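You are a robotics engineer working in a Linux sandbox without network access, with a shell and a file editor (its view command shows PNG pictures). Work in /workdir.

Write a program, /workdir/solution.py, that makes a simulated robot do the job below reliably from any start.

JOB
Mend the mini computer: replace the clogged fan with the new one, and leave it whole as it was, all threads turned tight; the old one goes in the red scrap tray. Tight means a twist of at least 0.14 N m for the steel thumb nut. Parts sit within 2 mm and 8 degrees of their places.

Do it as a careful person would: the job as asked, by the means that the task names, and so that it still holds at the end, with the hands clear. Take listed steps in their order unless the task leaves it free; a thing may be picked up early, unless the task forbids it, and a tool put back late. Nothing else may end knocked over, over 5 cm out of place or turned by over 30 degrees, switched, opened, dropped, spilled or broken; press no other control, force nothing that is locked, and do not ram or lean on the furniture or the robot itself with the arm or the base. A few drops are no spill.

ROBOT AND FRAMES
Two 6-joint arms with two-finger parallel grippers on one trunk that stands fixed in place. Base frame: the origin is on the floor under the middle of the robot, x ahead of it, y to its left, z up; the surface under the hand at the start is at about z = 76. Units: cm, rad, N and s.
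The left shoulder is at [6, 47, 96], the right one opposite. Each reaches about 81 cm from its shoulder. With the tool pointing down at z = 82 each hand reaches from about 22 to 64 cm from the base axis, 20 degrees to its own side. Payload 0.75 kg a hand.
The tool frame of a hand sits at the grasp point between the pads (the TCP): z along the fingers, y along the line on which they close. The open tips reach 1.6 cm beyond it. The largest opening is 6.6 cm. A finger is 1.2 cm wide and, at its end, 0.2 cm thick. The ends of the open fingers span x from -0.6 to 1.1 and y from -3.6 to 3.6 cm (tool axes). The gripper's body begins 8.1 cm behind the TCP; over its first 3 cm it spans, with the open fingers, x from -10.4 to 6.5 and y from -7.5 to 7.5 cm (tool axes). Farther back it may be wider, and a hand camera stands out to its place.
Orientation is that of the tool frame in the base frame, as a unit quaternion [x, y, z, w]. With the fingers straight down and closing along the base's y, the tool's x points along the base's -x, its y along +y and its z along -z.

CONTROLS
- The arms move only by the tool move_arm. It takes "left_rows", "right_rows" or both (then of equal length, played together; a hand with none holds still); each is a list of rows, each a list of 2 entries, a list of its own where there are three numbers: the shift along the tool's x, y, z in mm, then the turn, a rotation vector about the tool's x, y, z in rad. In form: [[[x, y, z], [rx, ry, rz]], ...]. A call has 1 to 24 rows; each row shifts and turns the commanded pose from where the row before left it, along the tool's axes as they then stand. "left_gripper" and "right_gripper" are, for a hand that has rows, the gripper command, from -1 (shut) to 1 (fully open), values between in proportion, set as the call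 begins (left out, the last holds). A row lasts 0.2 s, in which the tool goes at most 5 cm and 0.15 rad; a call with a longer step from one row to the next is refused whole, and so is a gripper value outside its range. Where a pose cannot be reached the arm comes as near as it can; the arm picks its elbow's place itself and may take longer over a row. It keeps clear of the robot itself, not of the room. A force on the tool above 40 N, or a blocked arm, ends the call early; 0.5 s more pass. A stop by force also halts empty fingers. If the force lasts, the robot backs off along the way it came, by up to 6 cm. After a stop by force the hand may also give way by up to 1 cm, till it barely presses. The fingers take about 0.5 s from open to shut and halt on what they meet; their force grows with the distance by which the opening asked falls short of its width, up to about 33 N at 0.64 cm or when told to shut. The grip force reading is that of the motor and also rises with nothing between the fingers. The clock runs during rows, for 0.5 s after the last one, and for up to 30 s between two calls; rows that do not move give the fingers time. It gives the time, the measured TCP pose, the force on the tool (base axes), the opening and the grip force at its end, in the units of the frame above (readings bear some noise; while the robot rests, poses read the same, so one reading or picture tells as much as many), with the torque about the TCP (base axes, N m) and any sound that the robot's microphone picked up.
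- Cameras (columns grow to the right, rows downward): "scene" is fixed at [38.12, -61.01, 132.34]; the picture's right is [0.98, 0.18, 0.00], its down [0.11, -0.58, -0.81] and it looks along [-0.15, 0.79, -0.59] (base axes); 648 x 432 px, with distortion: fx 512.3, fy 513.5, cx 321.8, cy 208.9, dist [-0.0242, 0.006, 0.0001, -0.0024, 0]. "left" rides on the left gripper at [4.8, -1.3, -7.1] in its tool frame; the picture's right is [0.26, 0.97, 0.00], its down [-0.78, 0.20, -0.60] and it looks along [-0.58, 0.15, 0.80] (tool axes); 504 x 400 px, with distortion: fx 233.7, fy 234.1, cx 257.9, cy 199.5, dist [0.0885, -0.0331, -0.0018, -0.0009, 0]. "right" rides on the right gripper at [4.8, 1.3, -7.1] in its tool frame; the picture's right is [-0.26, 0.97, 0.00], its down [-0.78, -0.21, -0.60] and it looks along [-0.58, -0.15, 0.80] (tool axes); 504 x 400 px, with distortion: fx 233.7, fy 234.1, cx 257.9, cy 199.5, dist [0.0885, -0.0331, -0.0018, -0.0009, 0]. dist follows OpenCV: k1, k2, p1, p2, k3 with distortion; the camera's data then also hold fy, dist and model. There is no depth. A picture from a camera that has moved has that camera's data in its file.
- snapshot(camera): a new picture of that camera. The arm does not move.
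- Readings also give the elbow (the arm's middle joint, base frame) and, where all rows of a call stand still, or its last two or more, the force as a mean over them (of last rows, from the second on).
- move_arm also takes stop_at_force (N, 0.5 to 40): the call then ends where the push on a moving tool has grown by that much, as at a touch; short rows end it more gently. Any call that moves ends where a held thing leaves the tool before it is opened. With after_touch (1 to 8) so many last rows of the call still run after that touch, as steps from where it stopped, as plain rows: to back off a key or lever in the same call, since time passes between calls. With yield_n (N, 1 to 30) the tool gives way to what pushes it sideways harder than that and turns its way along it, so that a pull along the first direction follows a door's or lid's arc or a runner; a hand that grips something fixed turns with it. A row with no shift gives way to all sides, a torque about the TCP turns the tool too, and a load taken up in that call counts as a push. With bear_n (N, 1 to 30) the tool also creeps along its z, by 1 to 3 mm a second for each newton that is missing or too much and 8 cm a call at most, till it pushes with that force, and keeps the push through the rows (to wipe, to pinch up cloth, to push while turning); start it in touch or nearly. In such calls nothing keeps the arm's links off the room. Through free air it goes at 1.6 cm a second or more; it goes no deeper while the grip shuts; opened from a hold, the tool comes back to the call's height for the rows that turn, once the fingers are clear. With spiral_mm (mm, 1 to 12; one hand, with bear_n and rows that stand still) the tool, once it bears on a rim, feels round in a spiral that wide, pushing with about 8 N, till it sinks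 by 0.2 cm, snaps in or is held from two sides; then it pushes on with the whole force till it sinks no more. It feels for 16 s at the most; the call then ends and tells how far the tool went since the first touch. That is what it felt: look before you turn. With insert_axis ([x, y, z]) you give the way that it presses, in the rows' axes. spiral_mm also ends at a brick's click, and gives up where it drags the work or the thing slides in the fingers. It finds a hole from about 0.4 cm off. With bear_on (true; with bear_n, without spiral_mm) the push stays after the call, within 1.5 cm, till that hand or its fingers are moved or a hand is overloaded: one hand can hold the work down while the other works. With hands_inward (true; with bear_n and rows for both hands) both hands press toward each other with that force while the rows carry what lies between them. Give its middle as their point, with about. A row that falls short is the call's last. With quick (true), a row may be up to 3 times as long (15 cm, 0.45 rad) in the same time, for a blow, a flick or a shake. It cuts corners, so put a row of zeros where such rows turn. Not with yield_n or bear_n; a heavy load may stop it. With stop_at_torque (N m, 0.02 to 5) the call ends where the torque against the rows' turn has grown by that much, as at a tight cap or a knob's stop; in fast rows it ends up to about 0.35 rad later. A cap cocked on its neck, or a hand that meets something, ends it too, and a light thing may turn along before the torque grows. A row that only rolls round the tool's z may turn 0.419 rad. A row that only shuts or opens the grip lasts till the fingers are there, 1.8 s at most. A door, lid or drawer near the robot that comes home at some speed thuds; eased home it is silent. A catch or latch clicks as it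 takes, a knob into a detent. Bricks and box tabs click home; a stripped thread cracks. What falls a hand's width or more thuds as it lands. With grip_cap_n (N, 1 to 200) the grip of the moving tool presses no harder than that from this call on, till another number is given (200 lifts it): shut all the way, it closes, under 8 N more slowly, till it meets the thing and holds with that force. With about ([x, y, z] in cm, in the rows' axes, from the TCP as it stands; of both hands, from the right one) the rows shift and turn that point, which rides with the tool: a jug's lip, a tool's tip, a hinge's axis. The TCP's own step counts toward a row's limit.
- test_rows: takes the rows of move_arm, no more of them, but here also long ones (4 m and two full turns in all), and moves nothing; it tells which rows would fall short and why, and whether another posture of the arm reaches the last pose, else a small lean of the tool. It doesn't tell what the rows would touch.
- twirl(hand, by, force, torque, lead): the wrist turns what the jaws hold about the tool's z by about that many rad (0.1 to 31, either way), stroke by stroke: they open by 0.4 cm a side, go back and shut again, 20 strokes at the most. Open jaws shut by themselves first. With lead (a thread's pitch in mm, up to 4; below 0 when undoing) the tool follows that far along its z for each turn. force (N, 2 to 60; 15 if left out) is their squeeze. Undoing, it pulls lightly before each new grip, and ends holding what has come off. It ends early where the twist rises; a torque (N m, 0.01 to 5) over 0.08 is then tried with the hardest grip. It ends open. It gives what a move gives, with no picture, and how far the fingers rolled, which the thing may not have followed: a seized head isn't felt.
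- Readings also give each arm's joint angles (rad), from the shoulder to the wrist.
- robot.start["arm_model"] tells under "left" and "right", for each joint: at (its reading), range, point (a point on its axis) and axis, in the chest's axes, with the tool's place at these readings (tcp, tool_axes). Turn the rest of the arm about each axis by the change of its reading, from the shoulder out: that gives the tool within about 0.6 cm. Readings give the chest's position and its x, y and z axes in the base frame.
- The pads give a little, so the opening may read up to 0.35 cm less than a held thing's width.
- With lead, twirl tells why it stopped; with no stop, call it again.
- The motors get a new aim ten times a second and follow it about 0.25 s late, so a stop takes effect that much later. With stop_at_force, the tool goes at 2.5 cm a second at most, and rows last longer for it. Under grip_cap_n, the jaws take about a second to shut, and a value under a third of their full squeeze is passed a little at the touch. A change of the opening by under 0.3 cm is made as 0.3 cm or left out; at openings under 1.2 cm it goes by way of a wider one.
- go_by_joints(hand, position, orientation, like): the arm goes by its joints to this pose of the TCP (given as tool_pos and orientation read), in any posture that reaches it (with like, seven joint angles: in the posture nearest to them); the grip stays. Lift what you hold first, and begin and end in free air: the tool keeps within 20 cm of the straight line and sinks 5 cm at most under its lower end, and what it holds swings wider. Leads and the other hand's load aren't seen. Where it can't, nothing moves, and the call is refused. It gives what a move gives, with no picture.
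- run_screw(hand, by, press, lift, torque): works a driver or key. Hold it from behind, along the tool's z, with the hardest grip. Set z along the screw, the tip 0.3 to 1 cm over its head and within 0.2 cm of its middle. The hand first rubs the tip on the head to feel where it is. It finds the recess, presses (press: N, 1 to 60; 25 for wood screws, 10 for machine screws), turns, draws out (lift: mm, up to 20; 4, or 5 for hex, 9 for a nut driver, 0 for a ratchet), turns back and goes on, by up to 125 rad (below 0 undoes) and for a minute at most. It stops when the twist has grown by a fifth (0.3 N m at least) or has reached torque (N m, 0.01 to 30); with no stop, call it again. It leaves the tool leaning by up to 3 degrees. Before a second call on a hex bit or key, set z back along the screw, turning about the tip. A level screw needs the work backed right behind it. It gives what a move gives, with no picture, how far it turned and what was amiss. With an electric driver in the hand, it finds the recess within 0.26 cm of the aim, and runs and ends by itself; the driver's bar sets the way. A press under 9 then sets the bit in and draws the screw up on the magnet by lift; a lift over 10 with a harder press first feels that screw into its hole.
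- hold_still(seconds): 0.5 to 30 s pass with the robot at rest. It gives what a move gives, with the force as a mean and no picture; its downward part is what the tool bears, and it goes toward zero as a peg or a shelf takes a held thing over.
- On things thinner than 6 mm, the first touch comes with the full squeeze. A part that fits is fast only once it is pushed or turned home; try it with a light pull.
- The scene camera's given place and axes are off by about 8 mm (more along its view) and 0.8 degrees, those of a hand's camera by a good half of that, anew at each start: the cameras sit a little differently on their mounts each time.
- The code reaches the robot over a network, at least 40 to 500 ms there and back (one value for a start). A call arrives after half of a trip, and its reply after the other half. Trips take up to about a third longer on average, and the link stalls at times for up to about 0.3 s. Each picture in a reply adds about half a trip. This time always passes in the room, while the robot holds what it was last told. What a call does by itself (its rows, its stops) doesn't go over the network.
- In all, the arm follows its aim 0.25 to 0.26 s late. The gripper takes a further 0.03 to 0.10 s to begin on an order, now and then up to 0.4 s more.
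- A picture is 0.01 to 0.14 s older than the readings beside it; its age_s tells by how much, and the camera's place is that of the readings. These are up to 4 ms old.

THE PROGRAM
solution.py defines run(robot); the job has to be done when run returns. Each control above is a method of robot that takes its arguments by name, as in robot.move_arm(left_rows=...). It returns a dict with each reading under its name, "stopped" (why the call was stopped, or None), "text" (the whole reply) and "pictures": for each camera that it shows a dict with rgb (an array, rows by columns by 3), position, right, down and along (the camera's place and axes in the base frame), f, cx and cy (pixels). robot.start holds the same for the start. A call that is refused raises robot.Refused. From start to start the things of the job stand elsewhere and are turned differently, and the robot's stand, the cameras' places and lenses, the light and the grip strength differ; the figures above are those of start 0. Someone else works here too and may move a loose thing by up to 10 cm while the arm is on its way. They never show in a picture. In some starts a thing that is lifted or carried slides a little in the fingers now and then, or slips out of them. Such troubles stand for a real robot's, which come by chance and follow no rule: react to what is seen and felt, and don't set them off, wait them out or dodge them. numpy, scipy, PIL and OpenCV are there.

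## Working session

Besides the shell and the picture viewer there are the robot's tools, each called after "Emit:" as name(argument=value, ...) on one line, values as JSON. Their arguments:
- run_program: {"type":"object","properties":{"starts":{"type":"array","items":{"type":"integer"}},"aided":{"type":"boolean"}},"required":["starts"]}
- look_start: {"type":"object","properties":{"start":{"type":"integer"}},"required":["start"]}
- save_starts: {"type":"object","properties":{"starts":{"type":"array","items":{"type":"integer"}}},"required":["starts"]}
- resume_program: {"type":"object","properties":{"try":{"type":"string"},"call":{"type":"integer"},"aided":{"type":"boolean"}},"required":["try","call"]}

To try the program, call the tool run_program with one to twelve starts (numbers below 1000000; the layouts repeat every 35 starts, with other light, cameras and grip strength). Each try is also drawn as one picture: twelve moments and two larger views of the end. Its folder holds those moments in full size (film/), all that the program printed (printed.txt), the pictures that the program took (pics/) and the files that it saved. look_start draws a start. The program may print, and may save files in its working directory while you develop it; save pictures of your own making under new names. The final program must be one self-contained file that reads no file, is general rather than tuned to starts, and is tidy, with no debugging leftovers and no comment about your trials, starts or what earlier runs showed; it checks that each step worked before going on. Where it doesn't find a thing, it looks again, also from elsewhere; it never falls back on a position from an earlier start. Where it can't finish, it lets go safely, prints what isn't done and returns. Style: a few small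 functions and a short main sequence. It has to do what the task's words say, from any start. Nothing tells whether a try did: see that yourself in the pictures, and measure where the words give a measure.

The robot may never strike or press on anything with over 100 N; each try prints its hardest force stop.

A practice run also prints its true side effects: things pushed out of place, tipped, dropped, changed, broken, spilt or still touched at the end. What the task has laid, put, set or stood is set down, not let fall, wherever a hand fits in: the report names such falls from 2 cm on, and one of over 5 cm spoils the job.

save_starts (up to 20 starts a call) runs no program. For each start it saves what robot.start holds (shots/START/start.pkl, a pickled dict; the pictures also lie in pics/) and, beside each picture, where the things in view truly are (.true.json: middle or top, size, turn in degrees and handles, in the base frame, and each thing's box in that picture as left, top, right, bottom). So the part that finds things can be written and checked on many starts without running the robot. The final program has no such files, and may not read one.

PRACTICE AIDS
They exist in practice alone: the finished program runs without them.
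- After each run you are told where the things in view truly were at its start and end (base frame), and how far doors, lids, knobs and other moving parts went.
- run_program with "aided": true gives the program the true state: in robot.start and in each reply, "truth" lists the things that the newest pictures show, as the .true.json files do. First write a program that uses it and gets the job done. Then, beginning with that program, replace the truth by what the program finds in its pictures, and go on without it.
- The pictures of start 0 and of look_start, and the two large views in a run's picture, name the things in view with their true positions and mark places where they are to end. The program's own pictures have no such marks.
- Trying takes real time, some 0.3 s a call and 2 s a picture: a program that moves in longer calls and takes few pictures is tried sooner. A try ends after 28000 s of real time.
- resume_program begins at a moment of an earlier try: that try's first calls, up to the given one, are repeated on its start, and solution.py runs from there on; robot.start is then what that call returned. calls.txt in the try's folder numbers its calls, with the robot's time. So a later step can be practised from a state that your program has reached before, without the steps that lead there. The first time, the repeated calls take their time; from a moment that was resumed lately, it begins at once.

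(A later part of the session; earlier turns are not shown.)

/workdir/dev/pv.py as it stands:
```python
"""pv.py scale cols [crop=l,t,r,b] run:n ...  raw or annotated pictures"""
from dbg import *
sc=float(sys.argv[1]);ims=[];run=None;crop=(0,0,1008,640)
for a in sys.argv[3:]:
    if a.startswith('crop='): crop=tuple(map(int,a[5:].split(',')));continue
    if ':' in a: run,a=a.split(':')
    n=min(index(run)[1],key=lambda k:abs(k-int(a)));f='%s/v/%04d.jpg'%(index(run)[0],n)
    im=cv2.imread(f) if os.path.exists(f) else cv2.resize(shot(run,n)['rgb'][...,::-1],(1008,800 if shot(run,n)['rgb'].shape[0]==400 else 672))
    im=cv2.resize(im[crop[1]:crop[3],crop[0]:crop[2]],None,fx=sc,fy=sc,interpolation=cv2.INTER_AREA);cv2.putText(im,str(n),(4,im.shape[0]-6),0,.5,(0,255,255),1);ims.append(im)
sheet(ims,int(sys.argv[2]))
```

Emit:
run_program(starts=[0,2,4,5,9,10,15,16,19,20,24,26], aided=true)

```text
start 0: the program ran to its end; ended at 717 s after 372 calls; force stops 21, the hardest at 61 N; side effects: mc case is still touched; picture: runs/048_start0/film.png
truly, at the start (base frame, cm): mini computer case middle [44.2, 10.8, 78.1], turned -102.0 degrees; vented lid middle [44.2, 10.8, 78.9], turned -102.0 degrees; new fan middle [34.3, 5.3, 76.5], turned 152.0 degrees; steel thumb nut middle [45.2, 15.5, 80.0], turned -102.0 degrees; steel thumb nut middle [43.2, 6.2, 80.0], turned -102.0 degrees; clogged fan middle [44.2, 10.8, 77.9], turned -102.0 degrees; red scrap tray top [39.0, -14.7, 76.4], turned -72.0 degrees; red scrap tray middle [39.0, -14.7, 77.1], turned -72.0 degrees; empty white reel middle [53.5, -9.5, 77.2], turned -70.0 degrees; kitchen scale tare button middle [62.4, -2.5, 77.9], slid to -0.0 (shut 0.0, open 0.2); mug middle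 [63.0, -17.0, 80.7], turned -120.0 degrees; top desk drawer middle [48.5, -1.9, 61.8], slid to 0.0 (shut 0.0, open 36.0); soldering iron middle [66.1, 34.4, 79.9], turned -90.0 degrees; kitchen scale middle [71.0, 3.0, 76.9], turned -90.0 degrees
truly, at the end (base frame, cm): mini computer case middle [25.2, 33.3, 96.5], turned -176.0 degrees; vented lid middle [25.2, 33.2, 97.4], turned -176.0 degrees; new fan middle [34.3, 5.3, 76.5], turned 152.0 degrees; steel thumb nut middle [35.0, 14.3, 76.6], turned 5.0 degrees; steel thumb nut middle [47.1, 17.1, 76.6], turned 162.0 degrees; red scrap tray top [39.0, -14.7, 76.4], turned -72.0 degrees; red scrap tray middle [39.0, -14.7, 77.1], turned -72.0 degrees; empty white reel middle [53.5, -9.5, 77.2], turned -70.0 degrees; green practice board middle [59.5, 46.5, 77.4], turned -90.0 degrees; steel board holder middle [59.5, 46.5, 76.7], turned -90.0 degrees; soldering iron middle [66.1, 34.4, 79.9], turned -90.0 degrees; mug middle [63.0, -17.0, 80.7], turned -120.0 degrees
truly, parts that move: kitchen scale tare button slides from 0 (shut) to 2 (open) mm: -0 at the start, -0 to -0 on the way, -0 at the end; top desk drawer slides from 0 (shut) to 360 (open) mm: 0 at the start, 0 to 0 on the way, 0 at the end
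e back
320 tidy up: stopped in row 6 (left hand): the force on the tool passed its limit at 40 N (the readings are from after the stop); the commanded pose is now the measured one
324 tidy up: stopped in row 6 (left hand): the force on the tool passed its limit at 40 N (the readings are from after the stop); the commanded pose is now the measured one
328 tidy up: stopped in row 5 (left hand): the force on the tool passed its limit at 44 N (the readings are from after the stop); the commanded pose is now the measured one
332 tidy up: stopped in row 5 (left hand): the force on the tool passed its limit at 44 N (the readings are from after the stop); the commanded pose is now the measured one
336 tidy up: stopped in row 5 (left hand): the force on the tool passed its limit at 61 N (the readings are from after the stop); the commanded pose is now the measured one
340 tidy up: stopped in row 5 (left hand): the force on the tool passed its limit at 44 N (the readings are from after the stop); the commanded pose is now the measured one
344 tidy up: stopped in row 5 (left hand): the force on the tool passed its limit at 41 N (the readings are from after the stop); the commanded pose is now the measured one
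345 put down: stopped in row 6 (left hand): the force on the tool passed its limit at 41 N (the readings are from after the stop); the commanded pose is now the measured one
349 put down: stopped in row 5 (left hand): the force on the tool passed its limit at 55 N (the readings are from after the stop); the commanded pose is now the measured one
353 put down: stopped in row 5 (left hand): the force on the tool passed its limit at 50 N (the readings are from after the stop); the commanded pose is now the measured one
357 put down: stopped in row 5 (left hand): the force on the tool passed its limit at 57 N (the readings are from after the stop); the commanded pose is now the measured one
361 put down: stopped in row 5 (left hand): the force on the tool passed its limit at 42 N (the readings are from after the stop); the commanded pose is now the measured one
365 put down: stopped in row 5 (left hand): the force on the tool passed its limit at 47 N (the readings are from after the stop); the commanded pose is now the measured one
369 put down: stopped in row 5 (left hand): the force on the tool passed its limit at 41 N (the readings are from after the stop); the commanded pose is now the measured one
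calls 372 t 716.4 cpu 47 0:0 1:54 2:161 3:269 4:316 5:344 6:369

start 2: the program ran to its end; ended at 1256 s after 859 calls; force stops 0; side effects: none; picture: runs/048_start2/film.png
truly, at the start (base frame, cm): mini computer case middle [39.5, 15.7, 78.1], turned -61.0 degrees; vented lid middle [39.5, 15.7, 78.9], turned -61.0 degrees; new fan middle [44.5, -1.5, 76.5], turned -24.0 degrees; steel thumb nut middle [37.2, 19.9, 80.0], turned -61.0 degrees; steel thumb nut middle [41.9, 11.5, 80.0], turned -61.0 degrees; clogged fan middle [39.5, 15.7, 77.9], turned -61.0 degrees; red scrap tray top [41.7, -17.9, 76.4], turned -78.0 degrees; red scrap tray middle [41.7, -17.9, 77.1], turned -78.0 degrees; soldering iron middle [66.1, 34.5, 79.9], turned -90.0 degrees; empty white reel middle [53.5, -9.5, 77.2], turned -70.0 degrees; soldering iron rest middle [66.0, 36.0, 78.3], turned -90.0 degrees; green practice board middle [59.5, 46.5, 77.4], turned -90.0 degrees; steel board holder middle [59.5, 46.5, 76.7], turned -90.0 degrees; kitchen scale tare button middle [62.4, -2.5, 77.9], slid to -0.0 (shut 0.0, open 0.2); mug middle [63.0, -17.0, 80.7], turned -120.0 degrees
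truly, at the end (base frame, cm): mini computer case middle [40.5, 16.2, 78.1], turned -56.0 degrees; vented lid middle [40.5, 16.2, 78.9], turned -56.0 degrees; new fan middle [40.5, 16.2, 77.9], turned -146.0 degrees; steel thumb nut middle [37.8, 20.2, 80.0], turned 67.0 degrees; steel thumb nut middle [43.2, 12.2, 80.0], turned -74.0 degrees; clogged fan middle [41.8, -17.8, 76.9], turned 87.0 degrees; red scrap tray top [41.8, -17.9, 76.4], turned -78.0 degrees; red scrap tray middle [41.8, -17.9, 77.1], turned -78.0 degrees; empty white reel middle [53.5, -9.5, 77.2], turned -70.0 degrees; green practice board middle [59.5, 46.5, 77.4], turned -90.0 degrees; steel board holder middle [59.5, 46.5, 76.7], turned -90.0 degrees; soldering iron middle [66.1, 34.5, 79.9], turned -90.0 degrees; soldering iron rest middle [66.0, 36.0, 78.3], turned -90.0 degrees
truly, parts that move: kitchen scale tare button slides from 0 (shut) to 2 (open) mm: -0 at the start, -0 to -0 on the way, -0 at the end; top desk drawer slides from 0 (shut) to 360 (open) mm: 0 at the start, 0 to 0 on the way, 0 at the end; middle desk drawer slides from 0 (shut) to 360 (open) mm: 0 at the start, 0 to 0 on the way, 0 at the end
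calls 859 t 1255.8 cpu 96 0:0 1:46 2:155 3:278 4:299 5:392 6:453 7:494 8:631 9:747 10:747

start 4: the program ran to its end; ended at 1418 s after 934 calls; force stops 0; side effects: none; picture: runs/048_start4/film.png
truly, at the start (base frame, cm): mini computer case middle [40.5, 13.7, 78.1], turned -92.0 degrees; vented lid middle [40.5, 13.7, 78.9], turned -92.0 degrees; new fan middle [32.5, 1.0, 76.5], turned 70.0 degrees; steel thumb nut middle [40.7, 18.5, 80.0], turned -92.0 degrees; steel thumb nut middle [40.4, 8.9, 80.0], turned -92.0 degrees; red scrap tray top [35.1, -15.8, 76.4], turned -61.0 degrees; red scrap tray middle [35.1, -15.8, 77.1], turned -61.0 degrees; empty white reel middle [48.5, -14.5, 77.2], turned -70.0 degrees; kitchen scale tare button middle [57.4, -7.5, 77.9], slid to -0.0 (shut 0.0, open 0.2); soldering iron middle [61.1, 29.5, 79.9], turned -90.0 degrees; green practice board middle [54.5, 41.5, 77.4], turned -90.0 degrees; mug middle [58.0, -22.0, 80.7], turned -120.0 degrees; steel board holder middle [54.5, 41.5, 76.7], turned -90.0 degrees; soldering iron rest middle [61.0, 31.0, 78.3], turned -90.0 degrees; kitchen scale middle [66.0, -2.0, 76.9], turned -90.0 degrees; lid middle [72.0, -23.0, 97.0], turned -70.0 degrees
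truly, at the end (base frame, cm): mini computer case middle [36.0, 16.0, 78.1], turned -137.0 degrees; vented lid middle [36.0, 15.9, 78.9], turned -137.0 degrees; new fan middle [36.0, 16.0, 77.9], turned -137.0 degrees; steel thumb nut middle [39.5, 19.2, 80.0], turned 16.0 degrees; steel thumb nut middle [32.5, 12.7, 80.0], turned -161.0 degrees; clogged fan middle [35.2, -15.8, 76.9], turned 89.0 degrees; red scrap tray top [35.1, -15.7, 76.4], turned -61.0 degrees; red scrap tray middle [35.1, -15.7, 77.1], turned -61.0 degrees; empty white reel middle [48.5, -14.5, 77.2], turned -70.0 degrees; green practice board middle [54.5, 41.5, 77.4], turned -90.0 degrees; steel board holder middle [54.5, 41.5, 76.7], turned -90.0 degrees; mug middle [58.0, -22.0, 80.7], turned -120.0 degrees; soldering iron middle [61.1, 29.5, 79.9], turned -90.0 degrees; soldering iron rest middle [61.0, 31.0, 78.3], turned -90.0 degrees; kitchen scale tare button middle [57.4, -7.5, 77.9], slid to -0.0 (shut 0.0, open 0.2)
truly, parts that move: kitchen scale tare button slides from 0 (shut) to 2 (open) mm: -0 at the start, -0 to -0 on the way, -0 at the end; top desk drawer slides from 0 (shut) to 360 (open) mm: 0 at the start, 0 to 0 on the way, 0 at the end; spray head slides from 0 (shut) to 5 (open) mm: -0 at the start, -0 to -0 on the way, -0 at the end
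621 screw on nut: the fingers missed the nut
calls 934 t 1418.0 cpu 102 0:0 1:52 2:160 3:266 4:289 5:363 6:398 7:456 8:566 9:822 10:822

start 5: the program ran to its end; ended at 1268 s after 807 calls; force stops 0; side effects: none; picture: runs/048_start5/film.png
truly, at the start (base frame, cm): mini computer case middle [36.5, 3.7, 78.1], turned -152.0 degrees; vented lid middle [36.5, 3.7, 78.9], turned -152.0 degrees; new fan middle [45.1, -9.9, 76.5], turned 38.0 degrees; steel thumb nut middle [40.7, 6.0, 80.0], turned -152.0 degrees; steel thumb nut middle [32.2, 1.5, 80.0], turned -152.0 degrees; clogged fan middle [36.5, 3.7, 77.9], turned -152.0 degrees; red scrap tray top [32.6, -9.5, 76.4], turned 100.0 degrees; red scrap tray middle [32.6, -9.5, 77.1], turned 100.0 degrees; empty white reel middle [48.5, -24.5, 77.2], turned -70.0 degrees; kitchen scale tare button middle [57.4, -17.5, 77.9], slid to -0.0 (shut 0.0, open 0.2); mug middle [58.0, -32.0, 80.7], turned -120.0 degrees; kitchen scale middle [66.0, -12.0, 76.9], turned -90.0 degrees; soldering iron middle [61.1, 19.4, 79.9], turned -90.0 degrees; green practice board middle [54.5, 31.5, 77.4], turned -90.0 degrees; steel board holder middle [54.5, 31.5, 76.7], turned -90.0 degrees; water bottle middle [72.0, -33.0, 86.6], turned -70.0 degrees
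truly, at the end (base frame, cm): mini computer case middle [33.6, 6.3, 78.1], turned -149.0 degrees; vented lid middle [33.6, 6.3, 78.9], turned -149.0 degrees; new fan middle [33.6, 6.3, 77.9], turned -149.0 degrees; steel thumb nut middle [37.7, 8.8, 80.0], turned -67.0 degrees; steel thumb nut middle [29.5, 3.9, 80.0], turned -163.0 degrees; clogged fan middle [32.6, -9.4, 76.9], turned -170.0 degrees; red scrap tray top [32.6, -9.5, 76.4], turned 100.0 degrees; empty white reel middle [48.5, -24.5, 77.2], turned -70.0 degrees; red scrap tray middle [32.6, -9.5, 77.1], turned 100.0 degrees; steel board holder middle [54.5, 31.5, 76.7], turned -90.0 degrees; mug middle [58.0, -32.0, 80.7], turned -120.0 degrees; kitchen scale tare button middle [57.4, -17.5, 77.9], slid to -0.0 (shut 0.0, open 0.2); top desk drawer middle [43.5, -16.9, 61.8], slid to 0.0 (shut 0.0, open 36.0); soldering iron rest middle [61.0, 21.0, 78.3], turned -90.0 degrees; soldering iron middle [61.1, 19.4, 79.9], turned -90.0 degrees
truly, parts that move: kitchen scale tare button slides from 0 (shut) to 2 (open) mm: -0 at the start, -0 to -0 on the way, -0 at the end; top desk drawer slides from 0 (shut) to 360 (open) mm: 0 at the start, 0 to 0 on the way, 0 at the end; spray head slides from 0 (shut) to 5 (open) mm: -0 at the start, -0 to -0 on the way, -0 at the end
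803 withdraw: the arm fell short
calls 807 t 1268.2 cpu 97 0:0 1:47 2:157 3:267 4:288 5:346 6:436 7:473 8:604 9:748 10:748

start 9: the program ran to its end; ended at 1293 s after 889 calls; force stops 0; side effects: none; picture: runs/048_start9/film.png
truly, at the start (base frame, cm): mini computer case middle [43.4, 16.3, 78.1], turned -22.0 degrees; vented lid middle [43.4, 16.3, 78.9], turned -22.0 degrees; new fan middle [35.3, -0.2, 76.5], turned 135.0 degrees; steel thumb nut middle [38.9, 18.1, 80.0], turned -22.0 degrees; steel thumb nut middle [47.8, 14.5, 80.0], turned -22.0 degrees; clogged fan middle [43.4, 16.3, 77.9], turned -22.0 degrees; red scrap tray top [37.7, -10.2, 76.4], turned -86.0 degrees; red scrap tray middle [37.7, -10.2, 77.1], turned -86.0 degrees; empty white reel middle [48.5, -4.5, 77.2], turned -70.0 degrees; soldering iron middle [61.1, 39.5, 79.9], turned -90.0 degrees; green practice board middle [54.5, 51.5, 77.4], turned -90.0 degrees; steel board holder middle [54.5, 51.5, 76.7], turned -90.0 degrees; soldering iron rest middle [61.0, 41.0, 78.3], turned -90.0 degrees; mug middle [58.0, -12.0, 80.7], turned -120.0 degrees; kitchen scale tare button middle [57.4, 2.5, 77.9], slid to -0.0 (shut 0.0, open 0.2); lid middle [72.0, -13.0, 97.0], turned -70.0 degrees
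truly, at the end (base frame, cm): mini computer case middle [35.9, 19.1, 78.1], turned 18.0 degrees; vented lid middle [35.9, 19.2, 78.9], turned 18.0 degrees; new fan middle [35.9, 19.1, 77.9], turned -162.0 degrees; steel thumb nut middle [31.3, 17.6, 80.0], turned 37.0 degrees; steel thumb nut middle [40.4, 20.6, 80.0], turned 15.0 degrees; clogged fan middle [37.9, -10.4, 76.9], turned 63.0 degrees; red scrap tray top [37.8, -10.3, 76.4], turned -86.0 degrees; red scrap tray middle [37.8, -10.3, 77.1], turned -86.0 degrees; green practice board middle [54.5, 51.5, 77.4], turned -90.0 degrees; soldering iron middle [61.1, 39.5, 79.9], turned -90.0 degrees; steel board holder middle [54.5, 51.5, 76.7], turned -90.0 degrees; empty white reel middle [48.5, -4.5, 77.2], turned -70.0 degrees; soldering iron rest middle [61.0, 41.0, 78.3], turned -90.0 degrees; mug middle [58.0, -12.0, 80.7], turned -120.0 degrees
truly, parts that move: kitchen scale tare button slides from 0 (shut) to 2 (open) mm: -0 at the start, -0 to -0 on the way, -0 at the end; top desk drawer slides from 0 (shut) to 360 (open) mm: 0 at the start, 0 to 0 on the way, 0 at the end
calls 889 t 1293.1 cpu 102 0:0 1:50 2:178 3:306 4:326 5:387 6:422 7:455 8:619 9:737 10:757

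start 10: the program ran to its end; ended at 1327 s after 852 calls; force stops 0; side effects: none; picture: runs/048_start10/film.png
truly, at the start (base frame, cm): mini computer case middle [35.5, 6.9, 78.1], turned -57.0 degrees; vented lid middle [35.5, 6.9, 78.9], turned -57.0 degrees; new fan middle [39.0, -11.1, 76.5], turned 87.0 degrees; steel thumb nut middle [32.9, 10.9, 80.0], turned -57.0 degrees; steel thumb nut middle [38.1, 2.8, 80.0], turned -57.0 degrees; clogged fan middle [35.5, 6.9, 77.9], turned -57.0 degrees; red scrap tray top [52.0, 6.1, 76.4], turned -76.0 degrees; empty white reel middle [53.5, -9.5, 77.2], turned -70.0 degrees; red scrap tray middle [52.0, 6.1, 77.1], turned -76.0 degrees
truly, at the end (base frame, cm): mini computer case middle [32.6, 9.4, 78.1], turned -55.0 degrees; vented lid middle [32.6, 9.5, 78.9], turned -55.0 degrees; new fan middle [32.6, 9.4, 77.9], turned 35.0 degrees; steel thumb nut middle [29.9, 13.4, 80.0], turned -19.0 degrees; steel thumb nut middle [35.3, 5.5, 80.0], turned -17.0 degrees; clogged fan middle [52.0, 5.9, 76.9], turned 29.0 degrees; red scrap tray top [52.0, 6.1, 76.4], turned -76.0 degrees; empty white reel middle [53.5, -9.5, 77.2], turned -70.0 degrees; red scrap tray middle [52.0, 6.1, 77.1], turned -76.0 degrees; mug middle [63.0, -17.0, 80.7], turned -120.0 degrees
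truly, parts that move: top desk drawer slides from 0 (shut) to 360 (open) mm: 0 at the start, 0 to 0 on the way, 0 at the end; kitchen scale tare button slides from 0 (shut) to 2 (open) mm: -0 at the start, -0 to -0 on the way, -0 at the end; middle desk drawer slides from 0 (shut) to 360 (open) mm: 0 at the start, 0 to 0 on the way, 0 at the end
calls 852 t 1327.3 cpu 99 0:0 1:47 2:158 3:265 4:286 5:331 6:387 7:423 8:558 9:735 10:735

start 15: the program ran to its end; ended at 787 s after 449 calls; force stops 0; side effects: none; picture: runs/048_start15/film.png
truly, at the start (base frame, cm): mini computer case middle [35.2, 5.2, 78.1], turned -151.0 degrees; vented lid middle [35.2, 5.2, 78.9], turned -151.0 degrees; new fan middle [48.5, -1.9, 76.5], turned -12.0 degrees; steel thumb nut middle [39.4, 7.5, 80.0], turned -151.0 degrees; steel thumb nut middle [31.0, 2.9, 80.0], turned -151.0 degrees; clogged fan middle [35.2, 5.2, 77.9], turned -151.0 degrees; red scrap tray top [36.0, -14.5, 76.4], turned 91.0 degrees; red scrap tray middle [36.0, -14.5, 77.1], turned 91.0 degrees; empty white reel middle [48.5, -14.5, 77.2], turned -70.0 degrees; kitchen scale tare button middle [57.4, -7.5, 77.9], slid to -0.0 (shut 0.0, open 0.2); mug middle [58.0, -22.0, 80.7], turned -120.0 degrees
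truly, at the end (base frame, cm): mini computer case middle [35.1, 5.5, 78.1], turned -143.0 degrees; vented lid middle [35.4, 13.5, 76.4], turned -141.0 degrees; new fan middle [35.1, 5.5, 77.9], turned -53.0 degrees; steel thumb nut middle [32.3, 15.9, 76.9], turned -15.0 degrees; steel thumb nut middle [45.1, 13.0, 76.6], turned -172.0 degrees; clogged fan middle [36.0, -14.3, 76.9], turned -90.0 degrees; red scrap tray top [36.0, -14.5, 76.4], turned 90.0 degrees; red scrap tray middle [36.0, -14.5, 77.1], turned 90.0 degrees; empty white reel middle [48.5, -14.5, 77.2], turned -70.0 degrees; green practice board middle [54.5, 41.5, 77.4], turned -90.0 degrees; steel board holder middle [54.5, 41.5, 76.7], turned -90.0 degrees; mug middle [58.0, -22.0, 80.7], turned -120.0 degrees; soldering iron middle [61.1, 29.5, 79.9], turned -90.0 degrees; soldering iron rest middle [61.0, 31.0, 78.3], turned -90.0 degrees; kitchen scale tare button middle [57.4, -7.5, 77.9], slid to -0.0 (shut 0.0, open 0.2)
truly, parts that move: kitchen scale tare button slides from 0 (shut) to 2 (open) mm: -0 at the start, -0 to -0 on the way, -0 at the end; top desk drawer slides from 0 (shut) to 360 (open) mm: 0 at the start, 0 to 0 on the way, 0 at the end; spray head slides from 0 (shut) to 5 (open) mm: -0 at the start, -0 to -0 on the way, -0 at the end
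275 take off lid: stopped in row 7 (left hand): the held thing left the tool; the commanded pose is now the measured one
415 put on lid: the lid is out of reach
420 put on lid: the lid is out of reach
425 put on lid: the lid is out of reach
430 put on lid: the lid is out of reach
435 put on lid: the lid is out of reach
440 put on lid: the lid is out of reach
445 put on lid: the lid is out of reach
445 Not done: put on lid, screw on nut, screw on nut, put case back
calls 449 t 787.3 cpu 73 0:0 1:51 2:161 3:263 4:281 5:362 6:412 7:445 8:448

start 16: the program ran to its end; ended at 780 s after 502 calls; force stops 0; side effects: none; picture: runs/048_start16/film.png
truly, at the start (base frame, cm): mini computer case middle [42.5, 8.8, 78.1], turned -50.0 degrees; vented lid middle [42.5, 8.8, 78.9], turned -50.0 degrees; new fan middle [31.6, -2.9, 76.5], turned 167.0 degrees; steel thumb nut middle [39.4, 12.5, 80.0], turned -50.0 degrees; steel thumb nut middle [45.6, 5.1, 80.0], turned -50.0 degrees; clogged fan middle [42.5, 8.8, 77.9], turned -50.0 degrees; red scrap tray top [34.7, -18.7, 76.4], turned -74.0 degrees; red scrap tray middle [34.7, -18.7, 77.1], turned -74.0 degrees; empty white reel middle [48.5, -14.5, 77.2], turned -70.0 degrees; kitchen scale tare button middle [57.4, -7.5, 77.9], slid to -0.0 (shut 0.0, open 0.2); mug middle [58.0, -22.0, 80.7], turned -120.0 degrees; soldering iron middle [61.1, 29.4, 79.9], turned -90.0 degrees; top desk drawer middle [43.5, -6.9, 61.8], slid to 0.0 (shut 0.0, open 36.0); soldering iron rest middle [61.0, 31.0, 78.3], turned -90.0 degrees; kitchen scale middle [66.0, -2.0, 76.9], turned -90.0 degrees; steel board holder middle [54.5, 41.5, 76.7], turned -90.0 degrees
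truly, at the end (base frame, cm): mini computer case middle [42.0, 9.0, 78.1], turned -45.0 degrees; vented lid middle [48.7, 23.4, 76.4], turned 179.0 degrees; new fan middle [42.0, 9.0, 77.9], turned -135.0 degrees; steel thumb nut middle [46.7, 15.3, 76.6], turned 38.0 degrees; steel thumb nut middle [35.3, 4.4, 76.6], turned -111.0 degrees; clogged fan middle [34.8, -18.6, 76.9], turned 91.0 degrees; red scrap tray top [34.7, -18.7, 76.4], turned -74.0 degrees; red scrap tray middle [34.7, -18.7, 77.1], turned -74.0 degrees; empty white reel middle [48.5, -14.5, 77.2], turned -70.0 degrees; mug middle [58.0, -22.0, 80.7], turned -120.0 degrees; soldering iron middle [61.1, 29.4, 79.9], turned -90.0 degrees; soldering iron rest middle [61.0, 31.0, 78.3], turned -90.0 degrees
truly, parts that move: kitchen scale tare button slides from 0 (shut) to 2 (open) mm: -0 at the start, -0 to -0 on the way, -0 at the end; top desk drawer slides from 0 (shut) to 360 (open) mm: 0 at the start, 0 to 0 on the way, 0 at the end; soldering switch slides from 0 (shut) to 12 (open) mm: 0 at the start, 0 to 0 on the way, 0 at the end; spray head slides from 0 (shut) to 5 (open) mm: -0 at the start, -0 to -0 on the way, -0 at the end; middle desk drawer slides from 0 (shut) to 360 (open) mm: 0 at the start, 0 to 0 on the way, 0 at the end
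314 take off lid: stopped in row 10 (left hand): the held thing left the tool; the commanded pose is now the measured one
498 put on lid: a pose is out of reach
501 put on lid: a pose is out of reach
501 put on lid: a pose is out of reach
501 put on lid: a pose is out of reach
501 put on lid: a pose is out of reach
501 put on lid: a pose is out of reach
501 put on lid: a pose is out of reach
501 Not done: put on lid, screw on nut, screw on nut, put case back
calls 502 t 780.3 cpu 72 0:0 1:63 2:194 3:302 4:346 5:435 6:498 7:501 8:501

start 19: the program ran to its end; ended at 1174 s after 791 calls; force stops 0; side effects: none; picture: runs/048_start19/film.png
truly, at the start (base frame, cm): mini computer case middle [40.1, 11.5, 78.1], turned -144.0 degrees; vented lid middle [40.1, 11.5, 78.9], turned -144.0 degrees; new fan middle [33.3, -6.8, 76.5], turned 161.0 degrees; steel thumb nut middle [44.0, 14.3, 80.0], turned -144.0 degrees; steel thumb nut middle [36.2, 8.7, 80.0], turned -144.0 degrees; clogged fan middle [40.1, 11.5, 77.9], turned -144.0 degrees; red scrap tray top [37.6, -18.3, 76.4], turned -4.0 degrees; red scrap tray middle [37.6, -18.3, 77.1], turned -4.0 degrees; empty white reel middle [48.5, -14.5, 77.2], turned -70.0 degrees; kitchen scale tare button middle [57.4, -7.5, 77.9], slid to -0.0 (shut 0.0, open 0.2); mug middle [58.0, -22.0, 80.7], turned -120.0 degrees; kitchen scale middle [66.0, -2.0, 76.9], turned -90.0 degrees; water bottle middle [72.0, -23.0, 86.6], turned -70.0 degrees; soldering iron middle [61.1, 29.5, 79.9], turned -90.0 degrees
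truly, at the end (base frame, cm): mini computer case middle [37.9, 14.2, 78.1], turned -150.0 degrees; vented lid middle [37.9, 14.2, 78.9], turned -150.0 degrees; new fan middle [37.9, 14.2, 77.9], turned -60.0 degrees; steel thumb nut middle [42.0, 16.6, 80.0], turned -168.0 degrees; steel thumb nut middle [33.7, 11.8, 80.0], turned -151.0 degrees; clogged fan middle [37.9, -18.2, 76.9], turned 86.0 degrees; red scrap tray top [37.7, -18.3, 76.4], turned -4.0 degrees; red scrap tray middle [37.7, -18.3, 77.1], turned -4.0 degrees; empty white reel middle [48.5, -14.5, 77.2], turned -70.0 degrees; mug middle [58.0, -22.0, 80.7], turned -120.0 degrees
truly, parts that move: kitchen scale tare button slides from 0 (shut) to 2 (open) mm: -0 at the start, -0 to -0 on the way, -0 at the end; soldering switch slides from 0 (shut) to 12 (open) mm: 0 at the start, 0 to 0 on the way, 0 at the end; middle desk drawer slides from 0 (shut) to 360 (open) mm: 0 at the start, 0 to 0 on the way, 0 at the end
calls 791 t 1174.1 cpu 90 0:0 1:47 2:155 3:255 4:278 5:346 6:405 7:444 8:573 9:681 10:681

start 20: the program ran to its end; ended at 1349 s after 768 calls; force stops 0; side effects: none; picture: runs/048_start20/film.png
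truly, at the start (base frame, cm): mini computer case middle [46.3, 12.1, 78.1], turned -72.0 degrees; vented lid middle [46.3, 12.1, 78.9], turned -72.0 degrees; new fan middle [31.7, 1.3, 76.5], turned 99.0 degrees; steel thumb nut middle [44.8, 16.7, 80.0], turned -72.0 degrees; steel thumb nut middle [47.8, 7.6, 80.0], turned -72.0 degrees; clogged fan middle [46.3, 12.1, 77.9], turned -72.0 degrees; red scrap tray top [34.6, -12.7, 76.4], turned -75.0 degrees; red scrap tray middle [34.6, -12.7, 77.1], turned -75.0 degrees; empty white reel middle [48.5, -4.5, 77.2], turned -70.0 degrees; mug middle [58.0, -12.0, 80.7], turned -120.0 degrees; kitchen scale tare button middle [57.4, 2.5, 77.9], slid to -0.0 (shut 0.0, open 0.2); lid middle [72.0, -13.0, 97.0], turned -70.0 degrees; soldering iron middle [61.1, 39.5, 79.9], turned -90.0 degrees; water bottle middle [72.0, -13.0, 86.6], turned -70.0 degrees; soldering iron rest middle [61.0, 41.0, 78.3], turned -90.0 degrees; kitchen scale middle [66.0, 8.0, 76.9], turned -90.0 degrees
truly, at the end (base frame, cm): mini computer case middle [46.3, 13.4, 78.1], turned -96.0 degrees; vented lid middle [46.4, 13.4, 78.9], turned -96.0 degrees; new fan middle [46.3, 13.4, 77.9], turned -96.0 degrees; steel thumb nut middle [46.8, 18.1, 80.0], turned -104.0 degrees; steel thumb nut middle [45.8, 8.6, 80.0], turned -80.0 degrees; clogged fan middle [34.7, -12.9, 76.9], turned 45.0 degrees; red scrap tray top [34.6, -12.7, 76.4], turned -75.0 degrees; red scrap tray middle [34.6, -12.7, 77.1], turned -75.0 degrees; soldering iron middle [61.1, 39.5, 79.9], turned -90.0 degrees; steel board holder middle [54.5, 51.5, 76.7], turned -90.0 degrees; soldering iron rest middle [61.0, 41.0, 78.3], turned -90.0 degrees; empty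 white reel middle [48.5, -4.5, 77.2], turned -70.0 degrees; mug middle [58.0, -12.0, 80.7], turned -120.0 degrees
truly, parts that move: kitchen scale tare button slides from 0 (shut) to 2 (open) mm: -0 at the start, -0 to -0 on the way, -0 at the end; top desk drawer slides from 0 (shut) to 360 (open) mm: 0 at the start, 0 to 0 on the way, 0 at the end; soldering switch slides from 0 (shut) to 12 (open) mm: 0 at the start, 0 to 0 on the way, 0 at the end; middle desk drawer slides from 0 (shut) to 360 (open) mm: 0 at the start, 0 to 0 on the way, 0 at the end
calls 768 t 1349.0 cpu 89 0:0 1:51 2:166 3:273 4:294 5:339 6:370 7:410 8:515 9:629 10:651

start 24: the program ran to its end; ended at 1351 s after 915 calls; force stops 0; side effects: none; picture: runs/048_start24/film.png
truly, at the start (base frame, cm): mini computer case middle [35.5, 5.6, 78.1], turned -97.0 degrees; vented lid middle [35.5, 5.6, 78.9], turned -97.0 degrees; new fan middle [46.8, -6.8, 76.5], turned 77.0 degrees; steel thumb nut middle [36.1, 10.4, 80.0], turned -97.0 degrees; steel thumb nut middle [35.0, 0.8, 80.0], turned -97.0 degrees; clogged fan middle [35.5, 5.6, 77.9], turned -97.0 degrees; red scrap tray top [35.5, -12.3, 76.4], turned -25.0 degrees; red scrap tray middle [35.5, -12.3, 77.1], turned -25.0 degrees; empty white reel middle [48.5, -24.5, 77.2], turned -70.0 degrees; kitchen scale tare button middle [57.4, -17.5, 77.9], slid to -0.0 (shut 0.0, open 0.2); soldering iron middle [61.1, 19.5, 79.9], turned -90.0 degrees; green practice board middle [54.5, 31.5, 77.4], turned -90.0 degrees; steel board holder middle [54.5, 31.5, 76.7], turned -90.0 degrees; soldering iron rest middle [61.0, 21.0, 78.3], turned -90.0 degrees; mug middle [58.0, -32.0, 80.7], turned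 -120.0 degrees; kitchen scale middle [66.0, -12.0, 76.9], turned -90.0 degrees
truly, at the end (base frame, cm): mini computer case middle [37.5, 5.0, 78.1], turned -121.0 degrees; vented lid middle [37.4, 5.0, 78.9], turned -121.0 degrees; new fan middle [37.5, 5.0, 77.9], turned -121.0 degrees; steel thumb nut middle [39.9, 9.1, 80.0], turned -26.0 degrees; steel thumb nut middle [35.0, 0.9, 80.0], turned -107.0 degrees; clogged fan middle [35.5, -12.5, 76.9], turned -129.0 degrees; red scrap tray top [35.5, -12.3, 76.4], turned -25.0 degrees; red scrap tray middle [35.5, -12.3, 77.1], turned -25.0 degrees; empty white reel middle [48.5, -24.5, 77.2], turned -70.0 degrees; green practice board middle [54.5, 31.5, 77.4], turned -90.0 degrees; steel board holder middle [54.5, 31.5, 76.7], turned -90.0 degrees; mug middle [58.0, -32.0, 80.7], turned -120.0 degrees; second bay contact spring middle [62.7, 34.6, 79.1], slid to -0.0 (shut 0.0, open 0.2); first bay contact spring middle [62.6, 38.0, 79.1], slid to -0.0 (shut 0.0, open 0.2); top desk drawer middle [43.5, -16.9, 61.8], slid to 0.0 (shut 0.0, open 36.0); soldering iron rest middle [61.0, 21.0, 78.3], turned -90.0 degrees
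truly, parts that move: kitchen scale tare button slides from 0 (shut) to 2 (open) mm: -0 at the start, -0 to -0 on the way, -0 at the end; second bay contact spring slides from 0 (shut) to 2 (open) mm: -0 at the start, -0 to -0 on the way, -0 at the end; first bay contact spring slides from 0 (shut) to 2 (open) mm: -0 at the start, -0 to -0 on the way, -0 at the end; top desk drawer slides from 0 (shut) to 360 (open) mm: 0 at the start, 0 to 0 on the way, 0 at the end
351 fit new fan: a pose is out of reach
836 put case back: the case is not back in its place
911 withdraw: the arm fell short
calls 915 t 1351.0 cpu 105 0:0 1:55 2:176 3:280 4:302 5:347 6:417 7:531 8:665 9:817 10:855

start 26: the program ran to its end; ended at 1476 s after 902 calls; force stops 0; side effects: none; picture: runs/048_start26/film.png
truly, at the start (base frame, cm): mini computer case middle [37.8, 13.3, 78.1], turned -123.0 degrees; vented lid middle [37.8, 13.3, 78.9], turned -123.0 degrees; new fan middle [42.4, -5.5, 76.5], turned 20.0 degrees; steel thumb nut middle [40.5, 17.3, 80.0], turned -123.0 degrees; steel thumb nut middle [35.2, 9.3, 80.0], turned -123.0 degrees; clogged fan middle [37.8, 13.3, 77.9], turned -123.0 degrees; red scrap tray top [35.5, -19.5, 76.4], turned -98.0 degrees; soldering iron middle [61.1, 29.4, 79.9], turned -90.0 degrees; green practice board middle [54.5, 41.5, 77.4], turned -90.0 degrees; steel board holder middle [54.5, 41.5, 76.7], turned -90.0 degrees; red scrap tray middle [35.5, -19.5, 77.1], turned -98.0 degrees; soldering iron rest middle [61.0, 31.0, 78.3], turned -90.0 degrees; empty white reel middle [48.5, -14.5, 77.2], turned -70.0 degrees; kitchen scale tare button middle [57.4, -7.5, 77.9], slid to -0.0 (shut 0.0, open 0.2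); white battery charger middle [67.0, 46.5, 77.7], turned -88.0 degrees; mug middle [58.0, -22.0, 80.7], turned -120.0 degrees
truly, at the end (base frame, cm): mini computer case middle [34.2, 14.7, 78.1], turned -115.0 degrees; vented lid middle [34.2, 14.7, 78.9], turned -115.0 degrees; new fan middle [34.2, 14.7, 77.9], turned -115.0 degrees; steel thumb nut middle [36.3, 19.1, 80.0], turned -79.0 degrees; steel thumb nut middle [32.2, 10.4, 80.0], turned -95.0 degrees; clogged fan middle [35.7, -19.3, 76.9], turned -83.0 degrees; red scrap tray top [35.6, -19.5, 76.4], turned -98.0 degrees; red scrap tray middle [35.6, -19.5, 77.1], turned -98.0 degrees; empty white reel middle [48.5, -14.5, 77.2], turned -70.0 degrees; mug middle [58.0, -22.0, 80.7], turned -120.0 degrees; kitchen scale tare button middle [57.4, -7.5, 77.9], slid to -0.0 (shut 0.0, open 0.2)
truly, parts that move: kitchen scale tare button slides from 0 (shut) to 2 (open) mm: -0 at the start, -0 to -0 on the way, -0 at the end; top desk drawer slides from 0 (shut) to 360 (open) mm: 0 at the start, 0 to 0 on the way, 0 at the end; spray head slides from 0 (shut) to 5 (open) mm: -0 at the start, -0 to -0 on the way, -0 at the end; soldering switch slides from 0 (shut) to 12 (open) mm: 0 at the start, 0 to 0 on the way, 0 at the end; middle desk drawer slides from 0 (shut) to 360 (open) mm: 0 at the start, 0 to 0 on the way, 0 at the end
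336 scrap old fan: the old fan is out of sight
calls 902 t 1475.8 cpu 108 0:0 1:47 2:157 3:263 4:283 5:368 6:434 7:471 8:642 9:766 10:784
```

```bash
cd /workdir; grep -h PROBE runs/048_start*/log.txt | cut -c19-; awk '$1>=269 && $1<=296' runs/048_start0/log.txt | cut -c1-190
```

```text
41:0.01 36:0.04 30:0.05 26:0.01 20:0.08 17:0.15 16:0.09 15:0.12 12:0.16 8:0.20 4:0.24 0:0.27 -2:0.25 -3:0.23
16:0.12 13:0.17 11:0.15 7:0.13 5:0.23 2:0.20 1:0.26 -1:0.21 -2:0.27 -3:0.21 -3:0.19 -3:0.19 -4:0.17 -4:0.14
37:0.04 31:0.06 26:0.01 23:0.06 19:0.12 15:0.04 12:0.16 8:0.22 6:0.24 2:0.29 1:0.25 -4:0.32 -5:0.27 -6:0.24
48:0.05 43:0.07 37:0.08 32:0.07 27:0.10 22:0.08 17:0.13 12:0.14 8:0.13 6:0.11 6:0.07 4:0.16 0:0.22 -4:0.28
38:0.04 33:0.01 28:0.13 23:0.06 19:0.17 19:0.04 18:0.10 14:0.15 10:0.25 6:0.24 2:0.30 -1:0.27 -1:0.25 -1:0.27
43:-0.02 38:0.02 33:0.06 28:0.03 23:0.07 18:0.09 13:0.11 8:0.13 5:0.20 3:0.20 4:0.12 4:0.13 3:0.23 0:0.24
32:0.03 27:0.07 23:0.14 17:0.07 17:0.02 15:0.17 10:0.17 7:0.18 3:0.25 -1:0.27 -4:0.32 -5:0.33 -6:0.28 -6:0.16
41:0.11 36:0.12 31:0.08 25:0.11 20:0.12 15:0.13 10:0.23 5:0.25 0:0.25 -4:0.32 -4:0.18 -4:0.24 -5:0.16 -6:0.24
47:0.01 42:0.05 37:0.07 32:0.10 26:0.14 22:0.09 16:0.09 12:0.14 6:0.09 5:0.20 4:0.19 4:0.13 3:0.17 3:0.15
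47:-0.03 42:-0.01 36:-0.04 31:-0.01 26:0.00 21:0.02 16:0.06 11:0.08 8:0.12 8:0.09 7:0.06 7:0.09 8:0.07 7:0.17
27:0.04 22:0.07 18:0.11 18:0.06 16:0.08 13:0.06 8:0.16 5:0.15 3:0.27 -1:0.34 -2:0.22 -3:0.20 -2:0.10 -2:0.17
32:0.06 27:0.11 22:0.11 18:0.13 16:0.17 13:0.12 9:0.24 5:0.27 2:0.33 -2:0.28 -6:0.36 -9:0.36 -10:0.16 -14:0.21
26:0.09 22:0.15 18:0.16 14:0.16 13:0.14 11:0.20 10:0.15 8:0.25 8:0.28 6:0.24 5:0.29 2:0.32 1:0.24 0:0.32
47:0.08 42:0.04 37:0.06 32:0.08 27:0.05 22:0.08 17:0.13 12:0.13 7:0.13 1:0.20 -3:0.26 -4:0.20 -4:0.21 -4:0.27
45:0.02 41:0.06 36:0.03 30:0.05 25:0.02 19:0.04 15:0.14 10:0.15 6:0.20 0:0.27 -1:0.25 -1:0.14 -1:0.15 -2:0.09
27:0.11 22:0.11 18:0.17 13:0.18 8:0.26 5:0.24 5:0.15 5:0.04 4:0.17 2:0.23 -1:0.35 -3:0.24 -4:0.37 -4:0.23
 269  537.0     look left nut True s 0.83 n 56 [48.13 16.99 -0.52]  err [ 1.03 -0.11 -0.  ] -0.0 tilt 0 tool [-0.08 -0.06  5.71]
 269  537.0 === STEP 3 take_off_lid
 269  537.0 rest  right
 270  539.3 grip left 6.6 6.61
 270  539.3 approach  left case [0.38 0.   4.38] 1.3
 273  552.0   find  left case
 274  552.0     look left case True s 0.94 n 239 [41.99  9.82  1.85]  err [ 1.09 -0.18  0.  ] -4.0 tilt 0 tool [ 0.33 -0.35  9.75]
 276  556.6   look left case True s 0.92 n 240 [41.92  9.86  1.85]  err [ 1.02 -0.14  0.  ] -4.0 tilt 0 tool [ 0.48 -0.08  5.67]
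 278  559.5 look left case True s 0.90 n 236 [41.93  9.91  1.85]  err [ 1.03 -0.09  0.  ] -4.1 tilt 0 tool [0.34 0.04 4.15]
 279  562.4 grip left 0 5.77
 281  567.8 park  left 
 286  583.0   set_down  left [42.   25.    3.14]
 287  583.0     load left lid s 0.90 n 208 [0.38 0.01 1.61] at [41.8  25.12 79.56] tilt 0.2 err [ 0.8  -0.08 -0.04] -3.9 tilt 0
 288  586.6     !! move_arm [] stopped in row 7 (left hand): the force on the tool passed its limit at 40 N (the readings are from after the stop); the commanded pose is now the measured one
 288  586.6 PRINT take off lid: stopped in row 7 (left hand): the force on the tool passed its limit at 40 N (the readings are from after the stop); the commanded pose is now the measured on
 288  586.6 tidy_up 
 288  586.6   let_go 
 288  586.6   rest  right
 288  586.6   park  left 
 290  588.8     set_down  left [42.   25.    3.14]
 291  588.8       load left lid s 0.91 n 209 [0.3  0.02 1.44] at [41.93 25.05 80.  ] tilt 0.2 err [ 0.93 -0.15 -0.  ] -3.7 tilt 1
 293  594.9       !! move_arm [] stopped in row 7 (left hand): the force on the tool passed its limit at 49 N (the readings are from after the stop); the commanded pose is now the measured o
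 293  594.9 PRINT take off lid: stopped in row 7 (left hand): the force on the tool passed its limit at 49 N (the readings are from after the stop); the commanded pose is now the measured on
 293  594.9 tidy_up 
 293  594.9   let_go 
 293  594.9   rest  right
 293  594.9   park  left 
 295  597.3     set_down  left [42.   25.    3.14]
 296  597.3       load left lid s 0.90 n 208 [-0.09 -0.02  0.6 ] at [41.61 24.98 79.87] tilt 1.1 err [ 0.81 -0.12  0.07] -4.2 tilt 1
```

```bash
cd /workdir; awk '$1>=270 && $1<=283 || $1>=412 && $1<=421' runs/048_start15/log.txt | cut -c1-170; echo; awk '$1>=490 && $1<=501' runs/048_start16/log.txt | cut -c1-170 | head -24
```

```text
 271  478.1 look left case True s 0.87 n 234 [35.4   5.28  0.68]  err [ 0.3  -0.22  0.  ] 2.0 tilt 0 tool [-0.39  0.04  4.34]
 272  479.8 grip left 0 5.74
 274  484.6 park  left 
 275  487.4   !! move_arm [] stopped in row 7 (left hand): the held thing left the tool; the commanded pose is now the measured one []
 275  487.4 PRINT take off lid: stopped in row 7 (left hand): the held thing left the tool; the commanded pose is now the measured one
 275  487.4 tidy_up 
 275  487.4   let_go 
 276  488.5     press left 0 F -2.1 z 84.38
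 277  489.6     grip left 1.0 0.99
 278  492.1   recover  lid
 278  492.1     rest  right
 279  493.3     grip left 6.6 6.6
 280  498.2     find  left lid
 281  498.2       look left lid True s 0.84 n 183 [35.91 13.39  0.72] [-0.04 -0.02  0.01] err [ 0.51 -0.11 -0.04] 2.2 tilt 0 tool [ 4.16  5.11 10.49]
 281  498.2 === STEP 4 scrap_old_fan
 281  498.2 pull_old_fan 
 281  498.2   bring_case_near 
 281  498.2   plan_pull 
 281  498.2   rest  left
 283  506.3   grip right 5 5.02
 283  506.3   approach  right case [-5.28 -0.84  4.25] 2.2
 412  724.4 === STEP 6 put_on_lid
 414  729.8 find  left case
 415  729.8   look left case True s 0.79 n 155 [35.3   5.23  0.67]  err [ 0.2  -0.27  0.  ] 1.1 tilt 0 tool [0.37 0.01 9.83]
 415  729.8 take_upright  lid 
 415  729.8   pass_on  lid left
 415  729.8 PRINT put on lid: the lid is out of reach
 415  729.8 tidy_up 
 415  729.8   let_go 
 416  732.5     press left 0 F -0.6 z 85.83
 417  733.4     grip left 5.79 5.78
 419  737.7 find  left case
 420  737.7   look left case True s 0.77 n 176 [35.29  5.15  0.67]  err [ 0.19 -0.35  0.  ] 1.2 tilt 0 tool [0.37 0.09 9.79]
 420  737.7 take_upright  lid 
 420  737.7   pass_on  lid left
 420  737.7 PRINT put on lid: the lid is out of reach
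 420  737.7 tidy_up 
 420  737.7   let_go 
 421  740.4     press left 0 F 0.1 z 85.79

 491  762.4 press left 12 F 9.0 z 79.09
 492  763.4 press left 18 F 15.2 z 79.13
 493  764.4 press left 22 F 17.7 z 79.04
 494  765.4 press left 26 F 22.5 z 79.04
 495  766.4   !! move_arm ['heard: snap'] None ['heard']
 495  766.4 press left 29 F 21.6 z 79.04
 495  766.4 release  left 4.5
 496  767.5   press left 0 F -0.1 z 79.04
 497  768.5   grip left 4.8 4.8
 498  770.8 === STEP 6 put_on_lid
 498  770.8 PRINT put on lid: a pose is out of reach
 498  770.8 tidy_up 
 498  770.8   let_go 
 499  771.7     press left 0 F -0.6 z 83.58
 500  773.0     grip left 5.8 5.79
 501  775.4 PRINT put on lid: a pose is out of reach
 501  775.4 tidy_up 
 501  775.4   let_go 
 501  775.4 PRINT put on lid: a pose is out of reach
 501  775.4 tidy_up 
 501  775.4   let_go 
 501  775.4 PRINT put on lid: a pose is out of reach
 501  775.4 tidy_up 
 501  775.4   let_go 
```

```bash
cd /workdir; p(){ echo "-- $1"; awk -v a=$2 -v b=$3 '$1>=a && $1<=b' runs/048_start$1/log.txt | grep -v "grip \|press \|let_go\|rest " | cut -c1-160; }; p 24 345 353; p 24 817 836 | tail -8; p 4 606 626; p 26 326 338; grep -h "look . *[a-z]* lid True.*\[2\." runs/048_start*/log.txt | cut -c25-110; grep -h "fell short" -B2 runs/048_start5/log.txt | cut -c1-200
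```

```text
-- 24
 347  569.7   look left old fan True s 0.88 n 92 [ 35.38 -12.55   0.89]  err [-0.12 -0.05 -0.  ] 0.2 tilt 0 tool [-0.03  1.04  5.8 ]
 347  569.7 === STEP 5 fit_new_fan
 347  569.7 take_upright  new fan
 347  569.7   pass_on  new fan left
 347  569.7     take  left new fan [-0.43  0.    1.99]
 348  572.0       approach  left new fan [-0.43  0.    1.99] 1.02
 350  579.4         find  left new fan
 351  579.4           look left new fan True s 0.89 n 72 [46.75 -6.84 -0.22]  err [-0.05 -0.04 -0.  ] 0.5 tilt 0 tool [-1.16  1.85  7.12]
 351  579.4 PRINT fit new fan: a pose is out of reach
 351  579.4 tidy_up 
 825 1245.4   set_down  left [37.45  4.69  1.04]
 826 1245.4     load left case s 0.82 n 190 [ 0.37 -0.    2.8 ] at [33.3   7.82 75.97] tilt 0.3 err [-0.3   0.22 -0.03] 0.5 tilt 0
 831 1255.1     release  left 7.1
 836 1261.2     look left case True s 0.91 n 240 [37.48  4.77  1.05]  err [-0.42  0.27  0.  ] -0.1 tilt 0 tool [-0.5  -0.29 10.75]
 836 1261.2 PRINT put case back: the case is not back in its place
 836 1261.2 tidy_up 
 836 1261.2 shift_case   
 836 1261.2   take  left case [-0.38  0.    2.8 ]
-- 4
 608  957.0   roll left 0.25 False tw -0.010 F 0.3 q6 2.87 z 81.81
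 609  958.0   roll left -0.25 False tw 0.010 F 0.2 q6 2.62 z 81.81
 610  958.0   look left case False s 0.03 n 182 [40.09 13.75 -1.6 ]  err [-0.41 -0.45  0.  ] -1.8 tilt 0 tool [-5.03 -0.1   5.81]
 611  958.0   load left nut s 0.78 n 34 [ 0.09 -0.    2.1 ] at [40.18 18.7  79.71] tilt 4.2 err [-0.12 -0.   -0.69] 0.0 tilt 4
 612  960.3 turn_nut  nut -5.6 8 0.05 0.41
 615  963.2   roll left -0.0 False tw 0.030 F -1.0 q6 2.62 z 81.94
 617  964.6   look left case True s 0.59 n 240 [40.66 13.84 -1.58]  err [ 0.16 -0.36  0.  ] -0.2 tilt 0 tool [-4.62 -0.2   6.44]
 619  966.6   look left case True s 0.64 n 259 [40.68 13.83 -1.57]  err [ 0.18 -0.37  0.  ] -0.2 tilt 0 tool [-4.9   0.06  5.93]
 620  968.0   roll left 0.16 False tw 0.010 F -1.7 q6 2.80 z 81.93
 621  969.0 PRINT screw on nut: the fingers missed the nut
 621  969.0 tidy_up 
 624  973.3   recover  nut
 625  974.8     find_nut  left nut
-- 26
 327  590.2       look left old fan True s 0.74 n 92 [34.05 -1.18  1.03]  err [0.25 0.32 0.  ] 0.3 tilt 0 tool [-0.04  1.38  5.01]
 327  590.2 take  right old fan [0.   0.38 1.76]
 331  605.6   approach  right old fan [0.   0.38 1.76] 1.44
 333  614.5     find  right old fan
 334  614.5       look right old fan True s 0.73 n 105 [33.85 -1.17  1.01]  err [0.05 0.33 0.  ] -1.3 tilt 0 tool [-0.26  0.4   6.18]
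 336  617.8     look right old fan False s 0.12 n 105 [33.85 -1.17  1.01]  err [ 5.55 -6.27  0.  ] -1.3 tilt 0 tool [0.04 0.25 2.94]
 336  617.8 PRINT scrap old fan: the old fan is out of sight
 336  617.8 tidy_up 
 left lid True s 0.78 n 234 [42.67  9.37 -0.76] [2.44 0.   0.  ] err [ 0.47  0.57 -0.1
 left lid True s 0.80 n 234 [42.62  9.36 -0.76] [2.43 0.   0.  ] err [ 0.42  0.56 -0.1
eft lid True s 0.77 n 230 [42.63  9.33 -0.76] [2.44 0.   0.  ] err [ 0.43  0.53 -0.16]
d True s 0.93 n 236 [40.03 12.16  0.68] [2.52 0.01 0.  ] err [ 0.13  0.16 -0.08] -1.0 
d True s 0.92 n 243 [33.78  5.65  1.95] [2.48 0.01 0.02] err [-0.12 -0.15 -0.12] 1.7 t
d True s 0.91 n 244 [40.12 13.15 -1.53] [2.45 0.01 0.01] err [ 0.42 -0.55 -0.15] -1.7 
d True s 0.84 n 238 [35.59  4.05  0.6 ] [2.47 0.   0.  ] err [-0.21 -0.05 -0.13] -0.4 
 801 1256.9 roll left -0.09 False tw 0.270 F 10.9 q6 0.76 z 81.24
 802 1256.9 PROBE 47:0.08 42:0.04 37:0.06 32:0.08 27:0.05 22:0.08 17:0.13 12:0.13 7:0.13 1:0.20 -3:0.26 -4:0.20 -4:0.21 -4:0.27
 803 1258.9 PRINT withdraw: the arm fell short
```

```bash
cd /workdir; awk '$1>=596 && $1<=611' runs/048_start4/log.txt | cut -c1-160; cd dev; python pv.py 0.45 3 048_start4:605 048_start4:610 048_start4:617
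```

```text
 597  945.4   look left case True s 0.61 n 135 [40.06 13.72 -1.56]  err [ 0.06 -0.38  0.1 ] -1.4 tilt 5 tool [-4.87 -0.01  6.41]
 599  947.2   look left case True s 0.62 n 135 [39.98 13.97 -1.57]  err [-0.12 -0.33  0.1 ] -0.8 tilt 6 tool [-4.83 -0.    6.47]
 601  949.0   look left case True s 0.61 n 135 [40.02 14.1  -1.57]  err [-0.08 -0.4   0.1 ] -1.1 tilt 7 tool [-4.82 -0.02  6.52]
 603  950.9   look left case True s 0.64 n 119 [40.05 13.86 -1.59]  err [-0.15 -0.94  0.1 ] -1.1 tilt 8 tool [-5.4  -0.04  6.54]
 605  952.7   look left case True s 0.62 n 119 [40.09 13.75 -1.6 ]  err [-0.21 -0.95  0.1 ] -1.8 tilt 8 tool [-5.38 -0.05  6.62]
 607  956.1   press left 6 F 0.3 z 81.81
 608  957.0   roll left 0.25 False tw -0.010 F 0.3 q6 2.87 z 81.81
 609  958.0   roll left -0.25 False tw 0.010 F 0.2 q6 2.62 z 81.81
 610  958.0   look left case False s 0.03 n 182 [40.09 13.75 -1.6 ]  err [-0.41 -0.45  0.  ] -1.8 tilt 0 tool [-5.03 -0.1   5.81]
 611  958.0   load left nut s 0.78 n 34 [ 0.09 -0.    2.1 ] at [40.18 18.7  79.71] tilt 4.2 err [-0.12 -0.   -0.69] 0.0 tilt 4
```

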